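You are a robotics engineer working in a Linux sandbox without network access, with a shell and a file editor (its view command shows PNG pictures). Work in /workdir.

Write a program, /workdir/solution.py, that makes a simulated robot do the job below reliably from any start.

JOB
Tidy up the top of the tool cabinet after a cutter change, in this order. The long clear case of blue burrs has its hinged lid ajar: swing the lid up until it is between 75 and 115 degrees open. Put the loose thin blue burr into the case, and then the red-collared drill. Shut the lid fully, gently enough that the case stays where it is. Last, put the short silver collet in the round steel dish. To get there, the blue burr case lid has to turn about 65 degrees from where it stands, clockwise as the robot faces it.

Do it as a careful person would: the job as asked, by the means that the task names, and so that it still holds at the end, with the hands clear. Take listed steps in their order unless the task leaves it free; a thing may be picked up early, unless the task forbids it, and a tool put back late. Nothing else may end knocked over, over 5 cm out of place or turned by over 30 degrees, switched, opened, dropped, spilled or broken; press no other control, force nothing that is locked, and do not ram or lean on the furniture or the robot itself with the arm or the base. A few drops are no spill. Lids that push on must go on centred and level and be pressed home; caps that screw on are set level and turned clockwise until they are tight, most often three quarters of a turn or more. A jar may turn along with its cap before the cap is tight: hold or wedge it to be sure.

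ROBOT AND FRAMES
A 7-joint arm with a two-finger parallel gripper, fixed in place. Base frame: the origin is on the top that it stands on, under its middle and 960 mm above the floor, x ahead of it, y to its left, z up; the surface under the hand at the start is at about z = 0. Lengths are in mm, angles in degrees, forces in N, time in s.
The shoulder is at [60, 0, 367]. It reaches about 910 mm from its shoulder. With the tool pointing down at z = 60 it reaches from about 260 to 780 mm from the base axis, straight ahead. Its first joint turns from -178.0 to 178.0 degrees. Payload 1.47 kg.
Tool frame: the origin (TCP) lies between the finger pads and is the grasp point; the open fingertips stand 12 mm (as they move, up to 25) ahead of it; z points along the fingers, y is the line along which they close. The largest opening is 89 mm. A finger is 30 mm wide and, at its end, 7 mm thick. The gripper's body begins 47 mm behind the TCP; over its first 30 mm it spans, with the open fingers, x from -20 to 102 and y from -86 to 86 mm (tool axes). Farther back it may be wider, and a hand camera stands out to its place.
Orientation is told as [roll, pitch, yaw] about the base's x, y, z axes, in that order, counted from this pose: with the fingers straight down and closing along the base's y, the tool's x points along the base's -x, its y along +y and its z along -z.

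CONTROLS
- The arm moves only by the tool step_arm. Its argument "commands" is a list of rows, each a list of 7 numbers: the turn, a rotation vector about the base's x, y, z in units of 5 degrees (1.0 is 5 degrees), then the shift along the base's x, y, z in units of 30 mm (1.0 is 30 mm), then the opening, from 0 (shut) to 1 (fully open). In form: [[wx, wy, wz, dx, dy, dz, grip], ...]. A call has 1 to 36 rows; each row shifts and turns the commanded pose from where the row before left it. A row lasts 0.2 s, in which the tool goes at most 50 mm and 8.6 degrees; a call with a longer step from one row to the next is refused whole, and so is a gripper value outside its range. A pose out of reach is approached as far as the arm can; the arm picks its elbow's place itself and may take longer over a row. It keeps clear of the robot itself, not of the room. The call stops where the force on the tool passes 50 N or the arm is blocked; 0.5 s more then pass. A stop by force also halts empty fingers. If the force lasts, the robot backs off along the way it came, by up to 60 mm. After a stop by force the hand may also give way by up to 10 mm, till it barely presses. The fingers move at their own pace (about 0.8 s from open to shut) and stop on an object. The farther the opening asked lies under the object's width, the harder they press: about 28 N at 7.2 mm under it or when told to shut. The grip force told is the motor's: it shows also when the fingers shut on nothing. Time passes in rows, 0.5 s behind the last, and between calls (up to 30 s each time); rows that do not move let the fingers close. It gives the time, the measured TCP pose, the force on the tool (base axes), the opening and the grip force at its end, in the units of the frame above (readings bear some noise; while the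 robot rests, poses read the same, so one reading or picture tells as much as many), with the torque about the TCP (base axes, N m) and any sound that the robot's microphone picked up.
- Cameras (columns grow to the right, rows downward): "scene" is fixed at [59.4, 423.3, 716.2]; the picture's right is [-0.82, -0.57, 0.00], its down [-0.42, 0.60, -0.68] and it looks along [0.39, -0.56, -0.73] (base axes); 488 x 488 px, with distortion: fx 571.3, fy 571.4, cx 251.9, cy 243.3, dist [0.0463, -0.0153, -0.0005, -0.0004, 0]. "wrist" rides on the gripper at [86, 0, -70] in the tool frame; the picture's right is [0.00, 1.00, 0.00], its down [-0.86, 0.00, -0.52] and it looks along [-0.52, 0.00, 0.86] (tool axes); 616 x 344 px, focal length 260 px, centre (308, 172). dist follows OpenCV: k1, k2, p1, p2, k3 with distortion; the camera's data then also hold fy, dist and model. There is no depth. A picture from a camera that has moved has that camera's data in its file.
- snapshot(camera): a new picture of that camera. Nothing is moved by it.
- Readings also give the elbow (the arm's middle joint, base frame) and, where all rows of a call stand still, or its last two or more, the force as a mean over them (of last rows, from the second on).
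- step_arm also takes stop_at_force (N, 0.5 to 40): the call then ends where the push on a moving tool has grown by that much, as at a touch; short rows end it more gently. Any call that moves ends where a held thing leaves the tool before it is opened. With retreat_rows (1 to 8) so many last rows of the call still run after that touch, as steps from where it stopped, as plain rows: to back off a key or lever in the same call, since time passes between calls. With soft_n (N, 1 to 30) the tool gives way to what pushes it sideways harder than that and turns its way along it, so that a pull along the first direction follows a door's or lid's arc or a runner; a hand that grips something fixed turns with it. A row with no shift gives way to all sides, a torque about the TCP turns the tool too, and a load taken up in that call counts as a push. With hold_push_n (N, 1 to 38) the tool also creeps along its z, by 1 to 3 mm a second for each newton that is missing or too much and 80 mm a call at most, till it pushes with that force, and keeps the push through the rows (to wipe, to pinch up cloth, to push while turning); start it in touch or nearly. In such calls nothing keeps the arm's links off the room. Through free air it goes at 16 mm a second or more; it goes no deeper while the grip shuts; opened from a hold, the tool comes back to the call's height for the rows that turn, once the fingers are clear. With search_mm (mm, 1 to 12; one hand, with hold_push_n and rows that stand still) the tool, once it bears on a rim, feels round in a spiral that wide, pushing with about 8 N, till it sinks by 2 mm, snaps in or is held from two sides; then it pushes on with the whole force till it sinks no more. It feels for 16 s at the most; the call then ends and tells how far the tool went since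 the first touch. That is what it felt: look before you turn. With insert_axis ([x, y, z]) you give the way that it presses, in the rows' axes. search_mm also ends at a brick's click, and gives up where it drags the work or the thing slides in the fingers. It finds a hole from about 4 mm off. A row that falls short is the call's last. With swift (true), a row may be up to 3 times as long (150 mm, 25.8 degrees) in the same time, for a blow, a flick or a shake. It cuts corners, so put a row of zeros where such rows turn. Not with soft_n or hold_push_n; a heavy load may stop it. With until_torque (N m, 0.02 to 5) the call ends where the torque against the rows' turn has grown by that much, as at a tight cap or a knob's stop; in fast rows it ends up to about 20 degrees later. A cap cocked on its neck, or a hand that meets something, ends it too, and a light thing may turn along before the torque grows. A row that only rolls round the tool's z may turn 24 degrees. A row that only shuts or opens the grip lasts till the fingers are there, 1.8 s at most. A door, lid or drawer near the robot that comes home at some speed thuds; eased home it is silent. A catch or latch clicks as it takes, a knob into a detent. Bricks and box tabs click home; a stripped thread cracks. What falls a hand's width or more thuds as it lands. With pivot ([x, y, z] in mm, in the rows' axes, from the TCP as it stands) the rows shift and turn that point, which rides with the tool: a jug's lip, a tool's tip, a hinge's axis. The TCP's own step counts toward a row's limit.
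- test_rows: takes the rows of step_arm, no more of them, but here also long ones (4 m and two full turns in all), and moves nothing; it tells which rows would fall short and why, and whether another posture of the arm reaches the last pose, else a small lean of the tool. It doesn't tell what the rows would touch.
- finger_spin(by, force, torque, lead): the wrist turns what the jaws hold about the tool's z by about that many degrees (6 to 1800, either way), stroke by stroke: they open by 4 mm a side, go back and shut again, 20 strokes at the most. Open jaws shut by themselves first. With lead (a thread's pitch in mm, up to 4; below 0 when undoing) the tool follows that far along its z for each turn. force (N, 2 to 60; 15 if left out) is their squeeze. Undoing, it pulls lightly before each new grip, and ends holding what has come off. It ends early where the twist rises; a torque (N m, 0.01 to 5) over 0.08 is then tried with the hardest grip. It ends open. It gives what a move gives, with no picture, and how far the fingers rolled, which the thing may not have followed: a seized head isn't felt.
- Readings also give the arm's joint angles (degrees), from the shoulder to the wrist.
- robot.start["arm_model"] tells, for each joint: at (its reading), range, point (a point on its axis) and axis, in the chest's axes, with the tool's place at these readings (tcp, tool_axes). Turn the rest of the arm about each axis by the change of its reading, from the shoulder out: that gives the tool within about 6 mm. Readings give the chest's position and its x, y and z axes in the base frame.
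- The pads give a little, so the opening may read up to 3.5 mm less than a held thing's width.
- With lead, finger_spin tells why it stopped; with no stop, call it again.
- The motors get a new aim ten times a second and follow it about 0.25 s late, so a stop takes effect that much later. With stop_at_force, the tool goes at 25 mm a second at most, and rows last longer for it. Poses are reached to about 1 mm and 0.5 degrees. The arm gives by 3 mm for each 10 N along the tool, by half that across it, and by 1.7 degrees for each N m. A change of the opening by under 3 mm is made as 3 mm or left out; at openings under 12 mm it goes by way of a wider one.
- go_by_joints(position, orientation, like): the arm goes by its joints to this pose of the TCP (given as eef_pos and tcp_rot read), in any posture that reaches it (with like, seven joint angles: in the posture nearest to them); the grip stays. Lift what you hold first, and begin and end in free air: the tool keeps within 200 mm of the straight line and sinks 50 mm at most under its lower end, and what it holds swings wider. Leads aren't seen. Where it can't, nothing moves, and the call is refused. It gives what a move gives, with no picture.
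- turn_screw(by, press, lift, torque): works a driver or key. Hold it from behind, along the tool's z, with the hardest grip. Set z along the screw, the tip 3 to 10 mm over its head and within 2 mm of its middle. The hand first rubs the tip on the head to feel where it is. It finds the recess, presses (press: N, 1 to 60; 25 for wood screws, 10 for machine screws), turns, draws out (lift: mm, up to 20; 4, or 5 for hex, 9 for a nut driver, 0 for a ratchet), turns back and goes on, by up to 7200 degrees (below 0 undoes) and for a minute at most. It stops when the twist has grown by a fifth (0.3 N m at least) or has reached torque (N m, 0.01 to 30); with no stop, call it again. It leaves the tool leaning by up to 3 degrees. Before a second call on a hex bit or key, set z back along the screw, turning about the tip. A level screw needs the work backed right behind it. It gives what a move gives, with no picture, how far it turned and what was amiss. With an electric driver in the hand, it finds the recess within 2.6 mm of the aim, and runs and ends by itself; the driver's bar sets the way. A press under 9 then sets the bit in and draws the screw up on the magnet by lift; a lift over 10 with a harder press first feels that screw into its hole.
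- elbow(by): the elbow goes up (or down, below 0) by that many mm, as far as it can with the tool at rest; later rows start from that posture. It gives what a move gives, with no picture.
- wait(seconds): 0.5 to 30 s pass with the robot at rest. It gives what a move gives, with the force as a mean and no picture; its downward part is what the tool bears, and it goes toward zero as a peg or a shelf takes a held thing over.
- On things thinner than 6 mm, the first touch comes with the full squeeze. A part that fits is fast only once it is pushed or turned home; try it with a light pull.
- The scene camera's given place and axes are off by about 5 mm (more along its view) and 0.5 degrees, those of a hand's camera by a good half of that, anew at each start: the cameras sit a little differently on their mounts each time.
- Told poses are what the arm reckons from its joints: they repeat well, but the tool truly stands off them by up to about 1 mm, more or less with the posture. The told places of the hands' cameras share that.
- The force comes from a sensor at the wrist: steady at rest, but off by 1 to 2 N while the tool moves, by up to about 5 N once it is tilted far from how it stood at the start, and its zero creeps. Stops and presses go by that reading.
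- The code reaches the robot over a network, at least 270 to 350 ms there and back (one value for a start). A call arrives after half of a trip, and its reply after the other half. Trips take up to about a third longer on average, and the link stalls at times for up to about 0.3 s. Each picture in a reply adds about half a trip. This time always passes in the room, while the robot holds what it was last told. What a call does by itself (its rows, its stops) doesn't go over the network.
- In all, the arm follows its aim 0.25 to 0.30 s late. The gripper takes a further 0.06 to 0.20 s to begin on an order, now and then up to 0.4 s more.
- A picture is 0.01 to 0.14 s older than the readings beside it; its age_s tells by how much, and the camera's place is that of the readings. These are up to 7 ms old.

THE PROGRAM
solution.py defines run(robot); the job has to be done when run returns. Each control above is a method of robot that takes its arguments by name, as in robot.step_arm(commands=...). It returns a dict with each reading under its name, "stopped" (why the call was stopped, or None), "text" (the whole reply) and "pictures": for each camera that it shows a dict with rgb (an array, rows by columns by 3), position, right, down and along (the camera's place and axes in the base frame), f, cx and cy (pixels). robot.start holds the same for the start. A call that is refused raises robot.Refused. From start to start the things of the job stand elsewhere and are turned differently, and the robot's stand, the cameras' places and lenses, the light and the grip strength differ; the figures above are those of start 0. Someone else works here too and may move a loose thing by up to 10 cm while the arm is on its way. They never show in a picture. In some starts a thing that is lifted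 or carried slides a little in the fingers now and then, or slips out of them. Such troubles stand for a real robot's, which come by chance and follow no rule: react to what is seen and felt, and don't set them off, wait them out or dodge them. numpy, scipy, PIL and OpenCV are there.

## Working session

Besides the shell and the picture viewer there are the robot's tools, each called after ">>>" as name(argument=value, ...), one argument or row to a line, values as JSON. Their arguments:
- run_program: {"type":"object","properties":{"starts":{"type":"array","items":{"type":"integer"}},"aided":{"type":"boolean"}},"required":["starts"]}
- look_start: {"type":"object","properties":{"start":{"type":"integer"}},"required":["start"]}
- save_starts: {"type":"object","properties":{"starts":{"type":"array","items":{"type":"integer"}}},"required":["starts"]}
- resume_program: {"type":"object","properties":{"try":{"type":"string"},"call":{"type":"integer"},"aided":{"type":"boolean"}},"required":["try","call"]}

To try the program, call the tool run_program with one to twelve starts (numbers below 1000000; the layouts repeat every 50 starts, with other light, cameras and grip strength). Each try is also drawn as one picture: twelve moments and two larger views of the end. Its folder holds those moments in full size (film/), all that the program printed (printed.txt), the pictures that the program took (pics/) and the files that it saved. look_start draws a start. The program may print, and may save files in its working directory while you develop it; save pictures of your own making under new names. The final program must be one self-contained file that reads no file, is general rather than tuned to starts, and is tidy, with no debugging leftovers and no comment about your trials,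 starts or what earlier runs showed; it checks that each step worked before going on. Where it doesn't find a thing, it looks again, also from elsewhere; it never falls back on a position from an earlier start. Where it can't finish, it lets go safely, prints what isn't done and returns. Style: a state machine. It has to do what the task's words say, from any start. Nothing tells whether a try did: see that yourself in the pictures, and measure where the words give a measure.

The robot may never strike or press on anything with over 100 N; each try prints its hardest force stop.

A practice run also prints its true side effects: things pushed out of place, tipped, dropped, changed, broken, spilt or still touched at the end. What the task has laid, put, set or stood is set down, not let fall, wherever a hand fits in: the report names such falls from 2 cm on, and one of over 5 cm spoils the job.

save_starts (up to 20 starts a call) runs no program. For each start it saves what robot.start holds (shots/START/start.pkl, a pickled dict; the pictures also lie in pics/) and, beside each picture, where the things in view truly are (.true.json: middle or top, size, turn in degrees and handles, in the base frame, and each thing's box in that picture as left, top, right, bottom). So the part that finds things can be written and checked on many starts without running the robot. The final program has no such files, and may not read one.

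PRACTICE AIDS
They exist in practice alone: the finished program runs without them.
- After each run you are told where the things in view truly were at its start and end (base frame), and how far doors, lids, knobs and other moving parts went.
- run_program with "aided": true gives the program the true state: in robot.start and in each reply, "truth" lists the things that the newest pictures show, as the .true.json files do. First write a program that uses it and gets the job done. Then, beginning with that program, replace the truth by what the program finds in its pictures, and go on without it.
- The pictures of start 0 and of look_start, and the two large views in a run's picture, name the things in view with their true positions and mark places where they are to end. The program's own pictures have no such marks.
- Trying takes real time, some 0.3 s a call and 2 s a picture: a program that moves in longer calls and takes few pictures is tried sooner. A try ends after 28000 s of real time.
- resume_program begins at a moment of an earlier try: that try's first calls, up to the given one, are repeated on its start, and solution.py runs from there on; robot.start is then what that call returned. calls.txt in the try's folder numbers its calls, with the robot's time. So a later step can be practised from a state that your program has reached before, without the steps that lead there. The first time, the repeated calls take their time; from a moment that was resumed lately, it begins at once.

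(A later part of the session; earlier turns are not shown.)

>>> run_program(
  starts=[1,2,4,9,13,15,17,20,34,37],
  aided=true,
)

```text
start 1: the program ran to its end; ended at 163 s after 95 calls; force stops 0; side effects: none; picture: runs/019_start1/film.png
truly, at the start (base frame, mm): blue burr case lid middle [395.0, 175.0, 28.0], turned to 29.9 degrees (shut 0.0, open 175.0); 2.1 mm blue burr middle [430.0, 270.0, 1.0], turned 180.0 degrees; blue burr case middle [393.0, 181.0, 7.0], turned 21.0 degrees; red-collared drill middle [350.0, 270.0, 3.0], turned 180.0 degrees; spare collet middle [350.0, 39.0, 5.0], turned 180.0 degrees; screw dish middle [463.0, -39.0, 11.0], turned -128.0 degrees; spare nut middle [472.0, -19.0, 4.0], turned -88.0 degrees; spare nut middle [483.0, -29.0, 4.0], turned -128.0 degrees; spare nut middle [485.0, -46.0, 4.0], turned -108.0 degrees; 1.4 mm blue burr middle [384.0, 173.0, 7.0], turned 21.0 degrees; 1.5 mm blue burr middle [391.0, 176.0, 7.0], turned 21.0 degrees; 1.2 mm blue burr middle [377.0, 170.0, 7.0], turned 21.0 degrees; 1.6 mm blue burr middle [398.0, 178.0, 7.0], turned 21.0 degrees; collared gold burr middle [371.0, 168.0, 7.0], turned 21.0 degrees; 1.7 mm blue burr middle [405.0, 181.0, 7.0], turned 21.0 degrees; 1.0 mm blue burr middle [364.0, 165.0, 7.0], turned 21.0 degrees
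truly, at the end (base frame, mm): blue burr case lid middle [394.0, 179.0, 15.0], turned to -0.0 degrees (shut 0.0, open 175.0); 2.1 mm blue burr middle [418.0, 189.0, 7.0], turned 21.0 degrees; blue burr case middle [395.0, 178.0, 7.0], turned 21.0 degrees; red-collared drill middle [426.0, 188.0, 9.0], turned 31.0 degrees; spare collet middle [464.0, -38.0, 6.0], turned 167.0 degrees; screw dish middle [463.0, -39.0, 11.0], turned -128.0 degrees; spare nut middle [472.0, -19.0, 4.0], turned -88.0 degrees; spare nut middle [483.0, -29.0, 4.0], turned -128.0 degrees; spare nut middle [485.0, -46.0, 4.0], turned -108.0 degrees; 1.4 mm blue burr middle [386.0, 171.0, 7.0], turned 21.0 degrees; 1.2 mm blue burr middle [379.0, 168.0, 7.0], turned 21.0 degrees; 1.5 mm blue burr middle [393.0, 173.0, 7.0], turned 21.0 degrees; collared gold burr middle [372.0, 166.0, 7.0], turned 21.0 degrees; 1.6 mm blue burr middle [399.0, 176.0, 7.0], turned 21.0 degrees; 1.0 mm blue burr middle [365.0, 163.0, 7.0], turned 21.0 degrees; 1.7 mm blue burr middle [406.0, 179.0, 7.0], turned 21.0 degrees
truly, parts that move: blue burr case lid turns from 0 (shut) to 175 (open) degrees: 29.9 at the start, -0 to 101 on the way, -0 at the end; top tool cabinet drawer slides from 0 (shut) to 375 (open) mm: 0 at the start, 0 to 0 on the way, 0 at the end
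> survey:open 0 | > open_lid:open 2 | > open_lid:open 7 | > pick:burr 8 | > lay_in_case:burr 11 |   in hand [ 1.2 -0.2 27. ] tip 25.7 90 [ 0.6  0.  90.   0. ]
> check_case:burr 12 |   in case burr [26.3  1.7  7. ] 0.0 90 lid 100.9
> pick:drill 13 | > lay_in_case:drill 16 |   in hand [-3.7  0.1 28. ] tip 26.4 90 [-3.  0. -0.  0.]
> check_case:drill 17 |   in case drill [32.5 -1.8  9. ] 9.0 86 lid 101.0
> shut_lid:shut 18 | > pick:collet 21 | > lay_in_dish:collet 25 | > check_dish:collet 26 |   in dish [-1.4  0.2  6. ]
Done.
moved case 7 ['open_lid:open'] [393.0, 181.0, 7.0] [394.0, 178.0, 7.0] [393. 182. 130.]

start 2: the program ran to its end; ended at 318 s after 188 calls; force stops 0; side effects: none; picture: runs/019_start2/film.png
truly, at the start (base frame, mm): blue burr case lid middle [337.0, 182.0, 28.0], turned to 29.9 degrees (shut 0.0, open 175.0); 2.1 mm blue burr middle [380.0, 270.0, 1.0], turned 180.0 degrees; blue burr case middle [332.0, 177.0, 7.0], turned 135.0 degrees; red-collared drill middle [300.0, 270.0, 3.0], turned 180.0 degrees; spare collet middle [300.0, 39.0, 5.0], turned 180.0 degrees; screw dish middle [290.0, -38.0, 11.0], turned 179.0 degrees; spare nut middle [310.0, -48.0, 4.0], turned 179.0 degrees; spare nut middle [298.0, -60.0, 4.0], turned -161.0 degrees; spare nut middle [311.0, -33.0, 4.0], turned -141.0 degrees; bench supply plug middle [728.0, -17.0, -75.0], turned 180.0 degrees; 1.0 mm blue burr middle [358.0, 156.0, 7.0], turned 135.0 degrees; collared gold burr middle [353.0, 161.0, 7.0], turned 135.0 degrees
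truly, at the end (base frame, mm): blue burr case lid middle [333.0, 179.0, 18.0], turned to 6.9 degrees (shut 0.0, open 175.0); 2.1 mm blue burr middle [315.0, 196.0, 7.0], turned 136.0 degrees; blue burr case middle [333.0, 178.0, 7.0], turned 134.0 degrees; red-collared drill middle [310.0, 202.0, 13.0], turned 39.0 degrees; spare collet middle [300.0, 39.0, 5.0], turned 180.0 degrees; screw dish middle [290.0, -38.0, 11.0], turned 179.0 degrees; 1.2 mm blue burr middle [349.0, 168.0, 7.0], turned 134.0 degrees; 1.4 mm blue burr middle [344.0, 173.0, 7.0], turned 134.0 degrees; collared gold burr middle [354.0, 163.0, 7.0], turned 134.0 degrees; 1.5 mm blue burr middle [338.0, 179.0, 7.0], turned 134.0 degrees; 1.0 mm blue burr middle [359.0, 158.0, 7.0], turned 134.0 degrees; 1.6 mm blue burr middle [333.0, 184.0, 7.0], turned 134.0 degrees; 1.7 mm blue burr middle [328.0, 189.0, 7.0], turned 134.0 degrees; 1.8 mm blue burr middle [323.0, 195.0, 7.0], turned 134.0 degrees; spare nut middle [311.0, -33.0, 4.0], turned -141.0 degrees; spare nut middle [310.0, -48.0, 4.0], turned 179.0 degrees
truly, parts that move: blue burr case lid turns from 0 (shut) to 175 (open) degrees: 29.9 at the start, 2.3 to 101.8 on the way, 6.9 at the end; top tool cabinet drawer slides from 0 (shut) to 375 (open) mm: 0 at the start, 0 to 0 on the way, 0 at the end; second tool cabinet drawer slides from 0 (shut) to 375 (open) mm: 0 at the start, 0 to 0 on the way, 0 at the end
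> survey:open 0 | > open_lid:open 2 | > open_lid:open 7 | > pick:burr 8 | > lay_in_case:burr 11 |   in hand [-6.2  0.2 27. ] tip 25.4 90 [ -6.7   0.  -90.    0. ]
> check_case:burr 12 |   in case burr [25.5  1.4  7. ] 2.0 90 lid 101.8
> pick:drill 13 | > pick:drill 16 | > lay_in_case:drill 20 |   in hand [-2.3 -0.1 28. ] tip 25.5 90 [-3.1  0.   0.   0. ]
> check_case:drill 21 |   in case drill [33.2 -2.1 12. ] -13.0 89 lid 101.8
> shut_lid:shut 22 | shut_lid: the lid is not shut
> recover:shut 24 | > shut_lid:shut 25 | shut_lid: the lid is not shut
> recover:shut 27 | > shut_lid:shut 28 | shut_lid: the lid is not shut
> recover:shut 30 | > shut_lid:shut 31 | shut_lid: the lid is not shut
> recover:shut 33 | > shut_lid:shut 34 | shut_lid: the lid is not shut
> recover:shut 36 | > shut_lid:shut 37 | shut_lid: the lid is not shut
> recover:shut 39 | > shut_lid:shut 40 | shut_lid: the lid is not shut
> recover:shut 42 | > shut_lid:shut 43 | shut_lid: the lid is not shut
> recover:shut 45 | > shut_lid:shut 46 | shut_lid: the lid is not shut
> recover:shut 48 | Not done: shut the lid
Not done: put the collet in the dish
moved case 7 ['open_lid:open'] [332.0, 177.0, 7.0] [335.0, 179.0, 7.0] [332. 177. 130.]
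moved drill 15 ['pick:drill'] [300.0, 270.0, 3.0] [216.0, 257.0, 3.0] [301. 273.  65.]
moved drill 16 ['pick:drill'] [216.0, 257.0, 3.0] [202.0, 255.0, 3.0] [300. 271. 130.]

start 4: the program ran to its end; ended at 160 s after 95 calls; force stops 0; side effects: none; picture: runs/019_start4/film.png
truly, at the start (base frame, mm): blue burr case lid middle [185.0, -386.0, 28.0], turned to 29.9 degrees (shut 0.0, open 175.0); 2.1 mm blue burr middle [270.0, -430.0, 1.0], turned 90.0 degrees; blue burr case middle [189.0, -381.0, 7.0], turned -40.0 degrees; red-collared drill middle [270.0, -350.0, 3.0], turned 90.0 degrees; spare collet middle [39.0, -350.0, 5.0], turned 90.0 degrees; screw dish middle [79.0, -223.0, 11.0], turned -71.0 degrees; 1.8 mm blue burr middle [201.0, -396.0, 7.0], turned -40.0 degrees; 1.7 mm blue burr middle [195.0, -391.0, 7.0], turned -40.0 degrees; 1.6 mm blue burr middle [189.0, -386.0, 7.0], turned -40.0 degrees; 1.5 mm blue burr middle [184.0, -382.0, 7.0], turned -40.0 degrees; 1.4 mm blue burr middle [178.0, -377.0, 7.0], turned -40.0 degrees; 1.2 mm blue burr middle [173.0, -372.0, 7.0], turned -40.0 degrees; collared gold burr middle [167.0, -368.0, 7.0], turned -40.0 degrees; 1.0 mm blue burr middle [161.0, -363.0, 7.0], turned -40.0 degrees; spare nut middle [97.0, -208.0, 4.0], turned -51.0 degrees
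truly, at the end (base frame, mm): blue burr case lid middle [188.0, -384.0, 15.0], turned to -0.0 degrees (shut 0.0, open 175.0); 2.1 mm blue burr middle [207.0, -401.0, 7.0], turned -41.0 degrees; blue burr case middle [187.0, -385.0, 7.0], turned -40.0 degrees; red-collared drill middle [212.0, -408.0, 9.0], turned 130.0 degrees; spare collet middle [78.0, -222.0, 6.0], turned -176.0 degrees; screw dish middle [79.0, -223.0, 11.0], turned -71.0 degrees; spare nut middle [67.0, -205.0, 4.0], turned -31.0 degrees; spare nut middle [97.0, -208.0, 4.0], turned -51.0 degrees; spare nut middle [82.0, -201.0, 4.0], turned -71.0 degrees; 1.0 mm blue burr middle [160.0, -366.0, 7.0], turned -40.0 degrees; collared gold burr middle [165.0, -371.0, 7.0], turned -40.0 degrees; 1.2 mm blue burr middle [171.0, -376.0, 7.0], turned -40.0 degrees; 1.4 mm blue burr middle [177.0, -381.0, 7.0], turned -40.0 degrees; 1.5 mm blue burr middle [182.0, -385.0, 7.0], turned -40.0 degrees; 1.6 mm blue burr middle [188.0, -390.0, 7.0], turned -40.0 degrees; 1.7 mm blue burr middle [193.0, -395.0, 7.0], turned -40.0 degrees
truly, parts that move: blue burr case lid turns from 0 (shut) to 175 (open) degrees: 29.9 at the start, -0 to 102.4 on the way, -0 at the end; top tool cabinet drawer slides from 0 (shut) to 375 (open) mm: 0 at the start, 0 to 0 on the way, 0 at the end
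> survey:open 0 | > open_lid:open 2 | > open_lid:open 7 | > pick:burr 8 | > lay_in_case:burr 11 |   in hand [-0.2  0.7 28. ] tip 26.1 90 [ -0.8   0.  -90.    0. ]
> check_case:burr 12 |   in case burr [25.6  0.6  7. ] -1.0 90 lid 102.4
> pick:drill 13 | > lay_in_case:drill 16 |   in hand [ 2.9 -0.2 28. ] tip 25.6 90 [  2.9   0.  180.    0. ]
> check_case:drill 17 |   in case drill [33.2 -2.2  9. ] 155.0 85 lid 102.4
> shut_lid:shut 18 | > pick:collet 21 | > lay_in_dish:collet 25 | > check_dish:collet 26 |   in dish [-1.3 -0.6  6. ]
Done.
moved case 7 ['open_lid:open'] [189.0, -381.0, 7.0] [188.0, -384.0, 7.0] [ 189. -381.  130.]

start 9: the program ran to its end; ended at 168 s after 95 calls; force stops 0; side effects: none; picture: runs/019_start9/film.png
truly, at the start (base frame, mm): blue burr case lid middle [350.0, 142.0, 28.0], turned to 29.9 degrees (shut 0.0, open 175.0); 2.1 mm blue burr middle [380.0, 270.0, 1.0], turned 180.0 degrees; blue burr case middle [350.0, 149.0, 7.0], turned 0.0 degrees; red-collared drill middle [300.0, 270.0, 3.0], turned 180.0 degrees; spare collet middle [300.0, 39.0, 5.0], turned 180.0 degrees; screw dish middle [197.0, -49.0, 11.0], turned 149.0 degrees; top tool cabinet drawer middle [180.0, 219.0, -88.0], slid to 0.0 (shut 0.0, open 375.0); 1.0 mm blue burr middle [317.0, 145.0, 7.0], turned 0.0 degrees; collared gold burr middle [324.0, 145.0, 7.0], turned 0.0 degrees; 1.2 mm blue burr middle [332.0, 145.0, 7.0], turned 0.0 degrees; 1.4 mm blue burr middle [339.0, 145.0, 7.0], turned 0.0 degrees
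truly, at the end (base frame, mm): blue burr case lid middle [350.0, 146.0, 15.0], turned to -0.0 degrees (shut 0.0, open 175.0); 2.1 mm blue burr middle [376.0, 148.0, 7.0], turned 0.0 degrees; blue burr case middle [350.0, 145.0, 7.0], turned 0.0 degrees; red-collared drill middle [386.0, 150.0, 9.0], turned -19.0 degrees; spare collet middle [196.0, -49.0, 6.0], turned 71.0 degrees; screw dish middle [197.0, -49.0, 11.0], turned 149.0 degrees; spare nut middle [218.0, -56.0, 4.0], turned -171.0 degrees; spare nut middle [209.0, -68.0, 4.0], turned 149.0 degrees; spare nut middle [192.0, -72.0, 4.0], turned 169.0 degrees; 1.0 mm blue burr middle [317.0, 141.0, 7.0], turned 0.0 degrees; collared gold burr middle [325.0, 141.0, 7.0], turned 0.0 degrees; 1.2 mm blue burr middle [332.0, 141.0, 7.0], turned 0.0 degrees; 1.4 mm blue burr middle [339.0, 141.0, 7.0], turned 0.0 degrees; 1.5 mm blue burr middle [347.0, 141.0, 7.0], turned 0.0 degrees; 1.6 mm blue burr middle [354.0, 141.0, 7.0], turned 0.0 degrees; 1.7 mm blue burr middle [362.0, 141.0, 7.0], turned 0.0 degrees
truly, parts that move: blue burr case lid turns from 0 (shut) to 175 (open) degrees: 29.9 at the start, -0 to 101.7 on the way, -0 at the end; top tool cabinet drawer slides from 0 (shut) to 375 (open) mm: 0 at the start, 0 to 0 on the way, 0 at the end
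> survey:open 0 | > open_lid:open 2 | > open_lid:open 7 | > pick:burr 8 | > lay_in_case:burr 11 |   in hand [ 1.3  0.5 27. ] tip 25.8 90 [ 0.8  0.  90.   0. ]
> check_case:burr 12 |   in case burr [26.  4.  7.] 0.0 90 lid 100.5
> pick:drill 13 | > lay_in_case:drill 16 |   in hand [-2.8  0.5 29. ] tip 25.9 90 [-2.3  0.   0.   0. ]
> check_case:drill 17 |   in case drill [36.  3.  9.] -23.0 107 lid 100.5
> shut_lid:shut 18 | > pick:collet 21 | > lay_in_dish:collet 25 | > check_dish:collet 26 |   in dish [0.9 0.5 6. ]
Done.
moved case 7 ['open_lid:open'] [350.0, 149.0, 7.0] [350.0, 145.0, 7.0] [350. 148. 130.]

start 13: the program ran to its end; ended at 171 s after 105 calls; force stops 0; side effects: none; picture: runs/019_start13/film.png
truly, at the start (base frame, mm): blue burr case lid middle [324.0, -167.0, 28.0], turned to 29.9 degrees (shut 0.0, open 175.0); 2.1 mm blue burr middle [460.0, -78.0, 1.0], turned 135.0 degrees; blue burr case middle [323.0, -173.0, 7.0], turned 174.0 degrees; red-collared drill middle [403.0, -21.0, 3.0], turned 135.0 degrees; spare collet middle [240.0, -185.0, 5.0], turned 135.0 degrees; screw dish middle [109.0, -191.0, 11.0], turned 20.0 degrees; 1.0 mm blue burr middle [356.0, -173.0, 7.0], turned 174.0 degrees; collared gold burr middle [349.0, -172.0, 7.0], turned 174.0 degrees; 1.2 mm blue burr middle [342.0, -171.0, 7.0], turned 174.0 degrees; 1.4 mm blue burr middle [335.0, -170.0, 7.0], turned 174.0 degrees; 1.5 mm blue burr middle [327.0, -170.0, 7.0], turned 174.0 degrees; 1.6 mm blue burr middle [320.0, -169.0, 7.0], turned 174.0 degrees; 1.7 mm blue burr middle [313.0, -168.0, 7.0], turned 174.0 degrees; 1.8 mm blue burr middle [305.0, -167.0, 7.0], turned 174.0 degrees
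truly, at the end (base frame, mm): blue burr case lid middle [323.0, -171.0, 15.0], turned to -0.0 degrees (shut 0.0, open 175.0); 2.1 mm blue burr middle [297.0, -169.0, 7.0], turned 173.0 degrees; blue burr case middle [323.0, -170.0, 7.0], turned 174.0 degrees; red-collared drill middle [292.0, -172.0, 8.0], turned 146.0 degrees; spare collet middle [112.0, -189.0, 6.0], turned -166.0 degrees; screw dish middle [109.0, -191.0, 11.0], turned 20.0 degrees; spare nut middle [91.0, -203.0, 4.0], turned 60.0 degrees; spare nut middle [87.0, -188.0, 4.0], turned 20.0 degrees; spare nut middle [94.0, -173.0, 4.0], turned 40.0 degrees; 1.8 mm blue burr middle [305.0, -164.0, 7.0], turned 174.0 degrees; 1.7 mm blue burr middle [313.0, -165.0, 7.0], turned 174.0 degrees; 1.6 mm blue burr middle [320.0, -166.0, 7.0], turned 174.0 degrees; 1.5 mm blue burr middle [327.0, -166.0, 7.0], turned 174.0 degrees; 1.4 mm blue burr middle [335.0, -167.0, 7.0], turned 174.0 degrees; 1.2 mm blue burr middle [342.0, -168.0, 7.0], turned 174.0 degrees; collared gold burr middle [349.0, -169.0, 7.0], turned 174.0 degrees
truly, parts that move: blue burr case lid turns from 0 (shut) to 175 (open) degrees: 29.9 at the start, -0 to 100.8 on the way, -0 at the end; top tool cabinet drawer slides from 0 (shut) to 375 (open) mm: 0 at the start, 0 to 0 on the way, 0 at the end
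> survey:open 0 | > open_lid:open 2 | > open_lid:open 7 | > pick:burr 8 | > pick:burr 11 | > lay_in_case:burr 15 |   in hand [ 6.9 -0.9 28. ] tip 26.6 90 [  7.1   0.  -90.    0. ]
> check_case:burr 16 |   in case burr [26.1  0.7  7. ] -1.0 90 lid 100.7
> pick:drill 17 | > lay_in_case:drill 20 |   in hand [-1.  -0.6 28. ] tip 26.0 90 [-2.6  0.   0.   0. ]
> check_case:drill 21 |   in case drill [30.9  2.2  9. ] -34.0 108 lid 100.8
> shut_lid:shut 22 | > pick:collet 25 | > lay_in_dish:collet 29 | > check_dish:collet 30 |   in dish [3.5 0.9 6. ]
Done.
moved burr 10 ['pick:burr'] [460.0, -78.0, 1.0] [364.0, -76.0, 2.0] [459. -78.  65.]

start 15: the program ran to its end; ended at 207 s after 123 calls; force stops 0; side effects: none; picture: runs/019_start15/film.png
truly, at the start (base frame, mm): blue burr case lid middle [402.0, 212.0, 28.0], turned to 29.9 degrees (shut 0.0, open 175.0); 2.1 mm blue burr middle [430.0, 270.0, 1.0], turned 180.0 degrees; blue burr case middle [402.0, 205.0, 7.0], turned -177.0 degrees; red-collared drill middle [350.0, 270.0, 3.0], turned 180.0 degrees; spare collet middle [350.0, 39.0, 5.0], turned 180.0 degrees; screw dish middle [456.0, 64.0, 11.0], turned 126.0 degrees; 1.8 mm blue burr middle [384.0, 208.0, 7.0], turned -177.0 degrees; 1.7 mm blue burr middle [391.0, 208.0, 7.0], turned -177.0 degrees; 1.6 mm blue burr middle [398.0, 209.0, 7.0], turned -177.0 degrees; 1.5 mm blue burr middle [406.0, 209.0, 7.0], turned -177.0 degrees; 1.4 mm blue burr middle [413.0, 209.0, 7.0], turned -177.0 degrees; 1.2 mm blue burr middle [420.0, 210.0, 7.0], turned -177.0 degrees; collared gold burr middle [428.0, 210.0, 7.0], turned -177.0 degrees; 1.0 mm blue burr middle [435.0, 210.0, 7.0], turned -177.0 degrees; spare nut middle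 [443.0, 44.0, 4.0], turned 146.0 degrees; spare nut middle [460.0, 42.0, 4.0], turned 126.0 degrees
truly, at the end (base frame, mm): blue burr case lid middle [402.0, 206.0, 15.0], turned to -0.0 degrees (shut 0.0, open 175.0); blue burr case middle [402.0, 207.0, 7.0], turned -177.0 degrees; spare collet middle [452.0, 66.0, 6.0], turned 163.0 degrees; screw dish middle [456.0, 64.0, 11.0], turned 126.0 degrees; spare nut middle [473.0, 50.0, 4.0], turned 166.0 degrees; spare nut middle [460.0, 42.0, 4.0], turned 126.0 degrees; spare nut middle [443.0, 44.0, 4.0], turned 146.0 degrees; 1.0 mm blue burr middle [435.0, 212.0, 7.0], turned -177.0 degrees; 1.2 mm blue burr middle [420.0, 212.0, 7.0], turned -177.0 degrees; 1.4 mm blue burr middle [413.0, 211.0, 7.0], turned -177.0 degrees; bench supply plug middle [778.0, -17.0, -75.0], turned 180.0 degrees
truly, parts that move: blue burr case lid turns from 0 (shut) to 175 (open) degrees: 29.9 at the start, -0 to 102.3 on the way, -0 at the end; top tool cabinet drawer slides from 0 (shut) to 375 (open) mm: 0 at the start, 0 to 0 on the way, 0 at the end
> survey:open 0 | > open_lid:open 2 | > open_lid:open 7 | > pick:burr 8 | > make_room:burr 9 | > pick:burr 11 | > lay_in_case:burr 14 |   in hand [-1.1 -0.1 27. ] tip 25.6 90 [ -0.4   0.  -90.    0. ]
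> check_case:burr 15 |   in case burr [25.1  0.7  7. ] -1.0 90 lid 102.3
> pick:drill 16 | > lay_in_case:drill 19 |   in hand [-15.2  -0.1  28. ] tip 25.8 90 [-13.7   0.    0.    0. ]
> check_case:drill 20 |   in case drill [32.1  1.3  8. ] -23.0 106 lid 102.3
> shut_lid:shut 21 | > pick:collet 24 | > pick:collet 28 | > lay_in_dish:collet 33 | > check_dish:collet 34 |   in dish [4.  2.1 6. ]
Done.
moved burr 11 ['pick:burr'] [430.0, 270.0, 1.0] [480.0, 269.0, 1.0] [480. 270. 130.]
moved collet 27 ['pick:collet'] [350.0, 39.0, 5.0] [324.0, 95.0, 5.0] [350.  39.  65.]

start 17: the program ran to its end; ended at 201 s after 136 calls; force stops 0; side effects: none; picture: runs/019_start17/film.png
truly, at the start (base frame, mm): blue burr case lid middle [404.0, 195.0, 28.0], turned to 29.9 degrees (shut 0.0, open 175.0); 2.1 mm blue burr middle [430.0, 270.0, 1.0], turned 180.0 degrees; blue burr case middle [411.0, 195.0, 7.0], turned -93.0 degrees; red-collared drill middle [350.0, 270.0, 3.0], turned 180.0 degrees; spare collet middle [350.0, 39.0, 5.0], turned 180.0 degrees; screw dish middle [494.0, 77.0, 11.0], turned 10.0 degrees; 1.0 mm blue burr middle [409.0, 228.0, 7.0], turned -93.0 degrees; collared gold burr middle [408.0, 221.0, 7.0], turned -93.0 degrees; 1.2 mm blue burr middle [408.0, 213.0, 7.0], turned -93.0 degrees; 1.4 mm blue burr middle [408.0, 206.0, 7.0], turned -93.0 degrees; 1.5 mm blue burr middle [407.0, 199.0, 7.0], turned -93.0 degrees; 1.6 mm blue burr middle [407.0, 191.0, 7.0], turned -93.0 degrees; 1.7 mm blue burr middle [407.0, 184.0, 7.0], turned -93.0 degrees; 1.8 mm blue burr middle [406.0, 177.0, 7.0], turned -93.0 degrees; spare nut middle [482.0, 97.0, 4.0], turned 30.0 degrees; spare nut middle [473.0, 83.0, 4.0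], turned 10.0 degrees
truly, at the end (base frame, mm): blue burr case lid middle [371.0, 198.0, 33.0], turned to 102.8 degrees (shut 0.0, open 175.0); 2.1 mm blue burr middle [430.0, 270.0, 1.0], turned 180.0 degrees; blue burr case middle [411.0, 196.0, 7.0], turned -93.0 degrees; red-collared drill middle [350.0, 270.0, 3.0], turned 180.0 degrees; spare collet middle [350.0, 39.0, 5.0], turned 180.0 degrees; screw dish middle [494.0, 77.0, 11.0], turned 10.0 degrees; 1.0 mm blue burr middle [409.0, 229.0, 7.0], turned -93.0 degrees; collared gold burr middle [408.0, 222.0, 7.0], turned -93.0 degrees; 1.2 mm blue burr middle [408.0, 215.0, 7.0], turned -93.0 degrees; 1.4 mm blue burr middle [407.0, 207.0, 7.0], turned -93.0 degrees; 1.5 mm blue burr middle [407.0, 200.0, 7.0], turned -93.0 degrees; 1.6 mm blue burr middle [406.0, 193.0, 7.0], turned -93.0 degrees; 1.7 mm blue burr middle [406.0, 185.0, 7.0], turned -93.0 degrees; 1.8 mm blue burr middle [405.0, 178.0, 7.0], turned -93.0 degrees; spare nut middle [482.0, 97.0, 4.0], turned 30.0 degrees; spare nut middle [473.0, 83.0, 4.0], turned 10.0 degrees
truly, parts that move: blue burr case lid turns from 0 (shut) to 175 (open) degrees: 29.9 at the start, 29.9 to 102.8 on the way, 102.8 at the end
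> survey:open 0 | > open_lid:open 2 | > open_lid:open 7 | > pick:burr 8 | pick: the fingers did not come down on the mat
> recover:burr 11 | > pick:burr 12 | pick: the fingers did not come down on the mat
> recover:burr 15 | > pick:burr 16 | pick: the fingers did not come down on the mat
> recover:burr 19 | > pick:burr 20 | pick: the fingers did not come down on the mat
> recover:burr 23 | > pick:burr 24 | pick: the fingers did not come down on the mat
> recover:burr 27 | > pick:burr 28 | pick: the fingers did not come down on the mat
> recover:burr 31 | > pick:burr 32 | pick: the fingers did not come down on the mat
> recover:burr 35 | > pick:burr 36 | pick: the fingers did not come down on the mat
> recover:burr 39 | > pick:burr 40 | pick: the fingers did not come down on the mat
> recover:burr 43 | Not done: put the blue burr in the case
Not done: put the red-collared drill in the case
Not done: shut the lid
Not done: put the collet in the dish
moved case 7 ['open_lid:open'] [411.0, 195.0, 7.0] [408.0, 195.0, 7.0] [410. 195. 130.]

start 20: the program ran to its end; ended at 317 s after 173 calls; force stops 0; side effects: none; picture: runs/019_start20/film.png
truly, at the start (base frame, mm): blue burr case lid middle [195.0, 388.0, 28.0], turned to 29.9 degrees (shut 0.0, open 175.0); 2.1 mm blue burr middle [113.0, 495.0, 1.0], turned -135.0 degrees; blue burr case middle [201.0, 385.0, 7.0], turned -115.0 degrees; red-collared drill middle [56.0, 438.0, 3.0], turned -135.0 degrees; spare collet middle [220.0, 275.0, 5.0], turned -135.0 degrees; screw dish middle [283.0, 455.0, 11.0], turned -44.0 degrees; spare nut middle [292.0, 477.0, 4.0], turned -24.0 degrees; spare nut middle [264.0, 467.0, 4.0], turned -4.0 degrees; 1.4 mm blue burr middle [202.0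, 397.0, 7.0], turned -115.0 degrees; 1.5 mm blue burr middle [199.0, 390.0, 7.0], turned -115.0 degrees; 1.2 mm blue burr middle [205.0, 404.0, 7.0], turned -115.0 degrees; 1.6 mm blue burr middle [196.0, 384.0, 7.0], turned -115.0 degrees; spare nut middle [276.0, 477.0, 4.0], turned -44.0 degrees; collared gold burr middle [209.0, 410.0, 7.0], turned -115.0 degrees; 1.7 mm blue burr middle [193.0, 377.0, 7.0], turned -115.0 degrees; 1.0 mm blue burr middle [212.0, 417.0, 7.0], turned -115.0 degrees
truly, at the end (base frame, mm): blue burr case lid middle [186.0, 393.0, 5.0], turned to 172.1 degrees (shut 0.0, open 175.0); 2.1 mm blue burr middle [225.0, 348.0, 7.0], turned -112.0 degrees; blue burr case middle [236.0, 371.0, 7.0], turned -114.0 degrees; red-collared drill middle [218.0, 343.0, 9.0], turned 64.0 degrees; spare collet middle [220.0, 275.0, 5.0], turned -135.0 degrees; screw dish middle [283.0, 455.0, 11.0], turned -44.0 degrees; 1.6 mm blue burr middle [230.0, 370.0, 7.0], turned -114.0 degrees; 1.5 mm blue burr middle [233.0, 377.0, 7.0], turned -114.0 degrees; 1.7 mm blue burr middle [227.0, 363.0, 7.0], turned -114.0 degrees; 1.4 mm blue burr middle [236.0, 384.0, 7.0], turned -114.0 degrees; 1.8 mm blue burr middle [224.0, 357.0, 7.0], turned -114.0 degrees; 1.2 mm blue burr middle [239.0, 390.0, 7.0], turned -114.0 degrees; collared gold burr middle [242.0, 397.0, 7.0], turned -114.0 degrees; 1.0 mm blue burr middle [245.0, 404.0, 7.0], turned -114.0 degrees; spare nut middle [264.0, 467.0, 4.0], turned -4.0 degrees; spare nut middle [276.0, 477.0, 4.0], turned -44.0 degrees
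truly, parts that move: blue burr case lid turns from 0 (shut) to 175 (open) degrees: 29.9 at the start, 29.9 to 175 on the way, 172.1 at the end; top tool cabinet drawer slides from 0 (shut) to 375 (open) mm: 0 at the start, 0 to 0 on the way, 0 at the end
> survey:open 0 | > open_lid:open 2 | > open_lid:open 7 | > pick:burr 8 | > lay_in_case:burr 11 |   in hand [-1.6  0.2 27. ] tip 26.1 90 [ -0.8   0.  -90.    0. ]
> check_case:burr 12 |   in case burr [25.6  2.   7. ] 2.0 90 lid 102.1
> pick:drill 13 | > lay_in_case:drill 16 |   in hand [-2.9  0.4 28. ] tip 25.9 90 [-3.2  0.   0.   0. ]
> check_case:drill 17 |   in case drill [34.  -1.8  9. ] 177.0 90 lid 102.1
> shut_lid:shut 18 | shut_lid: the lid is not shut
> recover:shut 21 | > shut_lid:shut 22 | shut_lid: the lid is not shut
> recover:shut 25 | > shut_lid:shut 26 | shut_lid: the lid is not shut
> recover:shut 29 | > shut_lid:shut 30 | shut_lid: the lid is not shut
> recover:shut 33 | > shut_lid:shut 34 | shut_lid: the lid is not shut
> recover:shut 37 | > shut_lid:shut 38 | shut_lid: the arm fell short
> recover:shut 40 | recover: the arm fell short
> recover:shut 40 | > shut_lid:shut 41 | shut_lid: the lid is not shut
> recover:shut 44 | > shut_lid:shut 45 | shut_lid: the arm fell short
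> recover:shut 47 | recover: the arm fell short
Not done: shut the lid
Not done: put the collet in the dish
moved burr 20 ['shut_lid:shut'] [191.0, 362.0, 7.0] [209.0, 354.0, 7.0] [200. 386. 130.]
moved drill 20 ['shut_lid:shut'] [184.0, 356.0, 9.0] [203.0, 348.0, 9.0] [200. 386. 130.]
moved case 20 ['shut_lid:shut'] [200.0, 386.0, 7.0] [219.0, 378.0, 7.0] [200. 386. 130.]
moved burr 24 ['shut_lid:shut'] [209.0, 354.0, 7.0] [217.0, 351.0, 7.0] [219. 378. 129.]
moved case 24 ['shut_lid:shut'] [219.0, 378.0, 7.0] [228.0, 374.0, 7.0] [219. 378. 129.]
moved burr 28 ['shut_lid:shut'] [217.0, 351.0, 7.0] [225.0, 347.0, 7.0] [227. 373. 129.]
moved drill 28 ['shut_lid:shut'] [210.0, 345.0, 9.0] [218.0, 341.0, 9.0] [227. 373. 129.]
moved case 28 ['shut_lid:shut'] [228.0, 374.0, 7.0] [235.0, 370.0, 7.0] [227. 373. 129.]
moved case 32 ['shut_lid:shut'] [235.0, 370.0, 7.0] [238.0, 369.0, 7.0] [234. 369. 129.]
moved case 40 ['recover:shut'] [236.0, 370.0, 7.0] [234.0, 372.0, 7.0] [161. 387. 230.]

start 34: the program ran to its end; ended at 191 s after 111 calls; force stops 0; side effects: none; picture: runs/019_start34/film.png
truly, at the start (base frame, mm): blue burr case lid middle [358.0, 196.0, 28.0], turned to 29.9 degrees (shut 0.0, open 175.0); 2.1 mm blue burr middle [380.0, 270.0, 1.0], turned 180.0 degrees; blue burr case middle [364.0, 199.0, 7.0], turned -67.0 degrees; red-collared drill middle [300.0, 270.0, 3.0], turned 180.0 degrees; spare collet middle [300.0, 39.0, 5.0], turned 180.0 degrees; screw dish middle [269.0, -59.0, 11.0], turned 69.0 degrees; 1.0 mm blue burr middle [347.0, 228.0, 7.0], turned -67.0 degrees; collared gold burr middle [350.0, 221.0, 7.0], turned -67.0 degrees; 1.2 mm blue burr middle [353.0, 214.0, 7.0], turned -67.0 degrees; 1.4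 mm blue burr middle [356.0, 207.0, 7.0], turned -67.0 degrees; 1.5 mm blue burr middle [359.0, 201.0, 7.0], turned -67.0 degrees; 1.6 mm blue burr middle [362.0, 194.0, 7.0], turned -67.0 degrees; 1.7 mm blue burr middle [365.0, 187.0, 7.0], turned -67.0 degrees; 1.8 mm blue burr middle [368.0, 180.0, 7.0], turned -67.0 degrees
truly, at the end (base frame, mm): blue burr case lid middle [363.0, 199.0, 15.0], turned to -0.0 degrees (shut 0.0, open 175.0); 2.1 mm blue burr middle [373.0, 175.0, 7.0], turned -68.0 degrees; blue burr case middle [362.0, 198.0, 7.0], turned -67.0 degrees; red-collared drill middle [378.0, 169.0, 8.0], turned -92.0 degrees; spare collet middle [269.0, -61.0, 6.0], turned 74.0 degrees; screw dish middle [269.0, -59.0, 11.0], turned 69.0 degrees; spare nut middle [266.0, -81.0, 4.0], turned 109.0 degrees; spare nut middle [252.0, -74.0, 4.0], turned 69.0 degrees; spare nut middle [246.0, -59.0, 4.0], turned 89.0 degrees; 1.8 mm blue burr middle [366.0, 180.0, 7.0], turned -67.0 degrees; 1.7 mm blue burr middle [363.0, 187.0, 7.0], turned -67.0 degrees; 1.6 mm blue burr middle [360.0, 193.0, 7.0], turned -67.0 degrees; 1.5 mm blue burr middle [357.0, 200.0, 7.0], turned -67.0 degrees; 1.4 mm blue burr middle [354.0, 207.0, 7.0], turned -67.0 degrees; 1.2 mm blue burr middle [351.0, 214.0, 7.0], turned -67.0 degrees; collared gold burr middle [349.0, 220.0, 7.0], turned -67.0 degrees
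truly, parts that move: blue burr case lid turns from 0 (shut) to 175 (open) degrees: 29.9 at the start, -0 to 102.3 on the way, -0 at the end; top tool cabinet drawer slides from 0 (shut) to 375 (open) mm: 0 at the start, 0 to 0 on the way, 0 at the end
> survey:open 0 | > open_lid:open 2 | > open_lid:open 7 | > pick:burr 8 | > make_room:burr 9 | > pick:burr 11 | > lay_in_case:burr 14 |   in hand [-1.3 -0.2 27. ] tip 25.7 90 [ -1.3   0.  -90.    0. ]
> check_case:burr 15 |   in case burr [26.4  0.7  7. ] -1.0 90 lid 102.3
> pick:drill 16 | > lay_in_case:drill 19 |   in hand [-1.7  1.1 28. ] tip 25.8 90 [-2.7  0.   0.   0. ]
> check_case:drill 20 |   in case drill [33.5  2.1  8. ] -25.0 105 lid 102.3
> shut_lid:shut 21 | > pick:collet 24 | > lay_in_dish:collet 28 | > check_dish:collet 29 |   in dish [-1.9 -0.7  6. ]
Done.
moved burr 11 ['pick:burr'] [380.0, 270.0, 1.0] [405.0, 270.0, 1.0] [406. 270. 130.]

start 37: the program ran to its end; ended at 168 s after 98 calls; force stops 0; side effects: none; picture: runs/019_start37/film.png
truly, at the start (base frame, mm): blue burr case lid middle [351.0, 113.0, 28.0], turned to 29.9 degrees (shut 0.0, open 175.0); 2.1 mm blue burr middle [380.0, 270.0, 1.0], turned 180.0 degrees; blue burr case middle [345.0, 110.0, 7.0], turned 117.0 degrees; red-collared drill middle [300.0, 270.0, 3.0], turned 180.0 degrees; spare collet middle [300.0, 39.0, 5.0], turned 180.0 degrees; screw dish middle [463.0, -21.0, 11.0], turned 142.0 degrees; 1.8 mm blue burr middle [340.0, 128.0, 7.0], turned 117.0 degrees; 1.7 mm blue burr middle [343.0, 122.0, 7.0], turned 117.0 degrees; 1.6 mm blue burr middle [347.0, 115.0, 7.0], turned 117.0 degrees; 1.5 mm blue burr middle [350.0, 108.0, 7.0], turned 117.0 degrees; 1.4 mm blue burr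 middle [354.0, 102.0, 7.0], turned 117.0 degrees; 1.2 mm blue burr middle [357.0, 95.0, 7.0], turned 117.0 degrees; collared gold burr middle [360.0, 89.0, 7.0], turned 117.0 degrees; 1.0 mm blue burr middle [364.0, 82.0, 7.0], turned 117.0 degrees
truly, at the end (base frame, mm): blue burr case lid middle [346.0, 111.0, 15.0], turned to -0.0 degrees (shut 0.0, open 175.0); 2.1 mm blue burr middle [335.0, 134.0, 7.0], turned 119.0 degrees; blue burr case middle [346.0, 111.0, 7.0], turned 118.0 degrees; red-collared drill middle [332.0, 142.0, 9.0], turned -65.0 degrees; spare collet middle [468.0, -21.0, 6.0], turned 167.0 degrees; screw dish middle [463.0, -21.0, 11.0], turned 142.0 degrees; spare nut middle [483.0, -30.0, 4.0], turned -178.0 degrees; spare nut middle [473.0, -41.0, 4.0], turned 142.0 degrees; spare nut middle [456.0, -43.0, 4.0], turned 162.0 degrees; 1.0 mm blue burr middle [366.0, 84.0, 7.0], turned 118.0 degrees; collared gold burr middle [362.0, 91.0, 7.0], turned 118.0 degrees; 1.2 mm blue burr middle [359.0, 97.0, 7.0], turned 118.0 degrees; 1.4 mm blue burr middle [355.0, 104.0, 7.0], turned 118.0 degrees; 1.5 mm blue burr middle [352.0, 110.0, 7.0], turned 118.0 degrees; 1.6 mm blue burr middle [349.0, 117.0, 7.0], turned 118.0 degrees; 1.7 mm blue burr middle [345.0, 123.0, 7.0], turned 118.0 degrees
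truly, parts that move: blue burr case lid turns from 0 (shut) to 175 (open) degrees: 29.9 at the start, -0 to 110.1 on the way, -0 at the end; top tool cabinet drawer slides from 0 (shut) to 375 (open) mm: 0 at the start, 0 to 0 on the way, 0 at the end
> survey:open 0 | > open_lid:open 2 | > open_lid:open 7 | > pick:burr 8 | > lay_in_case:burr 11 |   in hand [-0.1 -0.2 27. ] tip 26.1 90 [ -0.7   0.  -90.    0. ]
> check_case:burr 12 |   in case burr [25.1  0.3  7. ] 1.0 90 lid 104.5
> pick:drill 13 | > lay_in_case:drill 16 |   in hand [ 2.5  0.6 27. ] tip 26.7 90 [   2.4    0.  -180.     0. ]
> check_case:drill 17 |   in case drill [33.5 -0.8  9. ] 177.0 92 lid 104.5
> shut_lid:shut 18 | > pick:collet 21 | > lay_in_dish:collet 25 | > check_dish:collet 26 |   in dish [-3.9 -3.1  6. ]
Done.
moved case 7 ['open_lid:open'] [345.0, 110.0, 7.0] [348.0, 111.0, 7.0] [346. 110. 131.]
```

```bash
cd /workdir; f(){ grep -v snapshot runs/019_start$1/log.txt | sed 's/ step / /' | cut -c1-190; }; f 17 | grep -m8 "pick:burr"; echo; f 20 | grep -m9 "shut_lid"; echo;  f 37 | grep -m9 "shut_lid"; python3 - <<'E'
import pickle,numpy as np,cv2
def g(s,i,c=None):
    V=pickle.load(open(f'runs/019_start{s}/views.pkl','rb')); im=V[i]['pic']['rgb'][:,:,::-1]
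    if c: im=cv2.resize(im[c[1]:c[1]+115,c[0]:c[0]+205],(616,344),interpolation=cv2.INTER_CUBIC)
    return im
ims=[g(2,21,(205,85)),g(2,12,(205,85)),g(9,17,(205,85)),g(17,9),g(17,10),g(20,19)]
cv2.imwrite('/tmp/a.png',np.vstack([np.hstack(ims[k*3:k*3+3]) for k in range(2)]))
E
```

```text
20 pick:burr 2  [429.4, 269.8, 130.0] [0, 0, -86] F [-0.1, 0.1, -0.1] gap 0.0 J [33, 17, 2, 131, -1, 31, -57] 37.8  
22 pick:burr 12  [429.1, 269.9, 105.3] [0, 0, -180] F [0.0, 0.0, 0.3] gap 44.9 J [51, 22, -14, 131, 11, 28, 27] 42.3  
23 pick:burr 1  [429.2, 269.9, 105.3] [0, 0, -180] F [-0.2, 0.0, 0.1] gap 44.9 J [51, 22, -14, 131, 11, 28, 27] 43.4  
25 pick:burr 2  [429.5, 269.9, 65.0] [0, 0, -180] F [0.0, 0.1, 0.4] gap 44.9 J [49, 28, -11, 130, 14, 22, 25] 45.1  
27 pick:burr 3  [429.9, 269.8, 37.2] [0, 0, -180] F [-0.2, 0.0, -0.1] gap 44.9 J [47, 33, -9, 128, 16, 19, 24] 47.2  
28 pick:burr 14 2.5 [430.2, 270.4, 30.1] [0, 0, -180] F [-0.3, 0.3, 0.5] gap 44.9 J [47, 34, -8, 128, 16, 18, 24] 49.6 stopped in row 8: the force on the tool changed by as much as was aske 
33 pick:burr 3  [430.1, 270.3, 129.8] [0, 0, -144] F [-0.3, 0.3, 0.1] gap 0.0 J [36, 17, 0, 131, 0, 31, 0] 58.0  
35 pick:burr 5  [430.1, 269.6, 105.5] [0, 0, 180] F [-0.2, -0.2, 0.3] gap 45.6 J [42, 21, -6, 131, 4, 27, 32] 60.5  

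62 shut_lid:shut 1  [200.9, 385.4, 129.8] [0, 0, 160] F [-0.3, 0.1, -0.4] gap 0.0 J [105, 13, -34, 141, 15, 28, 78] 108.2  
64 shut_lid:shut 11  [146.4, 410.4, 104.2] [0, 0, -115] F [-0.2, -0.2, -0.2] gap 0.0 J [93, 17, -14, 139, 10, 24, 5] 111.8  
66 shut_lid:shut 3  [146.5, 410.5, 70.1] [0, 0, -115] F [-0.2, 0.2, -0.1] gap 0.0 J [93, 23, -13, 138, 15, 19, 1] 113.9  
67 shut_lid:shut 36  [209.2, 381.8, 47.5] [0, 0, -115] F [-0.2, -0.2, -0.5] gap 0.0 J [82, 26, -10, 139, 18, 14, -9] 122.0  
68 shut_lid:shut 15 3.0 [209.0, 381.9, 34.3] [0, 0, -115] F [0.0, -0.6, 0.3] gap 0.0 J [80, 29, -8, 138, 19, 12, -10] 126.0 stopped in row 15: the force on the tool changed by as much as was
69 shut_lid:shut 1 8.0 [209.0, 381.9, 34.3] [0, 0, -115] F [0.0, -0.5, 0.3] gap 0.0 J [80, 29, -8, 138, 19, 12, -10] 127.1  
70 shut_lid:shut 4  [208.5, 381.1, 104.7] [0, 0, -115] F [-0.2, -0.3, -0.5] gap 0.0 J [86, 15, -16, 141, 10, 23, -4] 128.8  
71 shut_lid:shut 1  [199.5, 386.0, 129.8] [0, 0, -114] F [-0.1, -0.6, -0.5] gap 0.0 J [88, 11, -17, 141, 7, 27, -1] 129.9  
77 shut_lid:shut 3  [219.0, 378.1, 130.1] [0, 0, -113] F [0.0, 0.0, -0.1] gap 0.0 J [68, 10, -1, 141, 0, 27, 0] 137.3  

64 shut_lid:shut 1  [347.6, 111.0, 130.3] [0, 0, -158] F [-0.1, 0.2, 0.3] gap 0.0 J [-27, -7, 51, 161, 14, 23, -11] 108.7  
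66 shut_lid:shut 11  [401.8, 139.8, 104.9] [0, 0, 118] F [0.5, 0.2, 0.5] gap 0.0 J [-19, 13, 37, 149, -21, 21, 99] 112.3  
68 shut_lid:shut 3  [401.6, 139.1, 69.5] [0, 0, 118] F [0.0, 0.1, 0.2] gap 0.0 J [-11, 20, 27, 147, -33, 17, 108] 114.3  
69 shut_lid:shut 36  [340.2, 106.6, 49.8] [0, 0, 118] F [0.3, 0.3, 0.2] gap 0.0 J [-6, 17, 16, 158, -46, 6, 117] 122.4  
70 shut_lid:shut 1  [339.2, 106.2, 48.0] [0, 0, 118] F [0.1, 0.2, 0.3] gap 0.0 J [-5, 18, 15, 158, -47, 6, 118] 123.5  
71 shut_lid:shut 15 3.0 [339.4, 106.2, 40.6] [0, 0, 118] F [0.4, 0.3, 1.0] gap 0.0 J [-1, 20, 11, 157, -50, 4, 120] 126.3 stopped in row 10: the force on the tool changed by as much as was a
72 shut_lid:shut 4  [339.4, 106.4, 104.6] [0, 0, 118] F [0.1, 0.4, 0.1] gap 0.0 J [-30, 0, 50, 163, -1, 15, 83] 128.0  
73 shut_lid:shut 1  [348.1, 111.1, 129.9] [0, 0, 118] F [0.2, 0.2, 0.1] gap 0.0 J [-26, -6, 50, 161, 13, 23, 73] 129.0  
```

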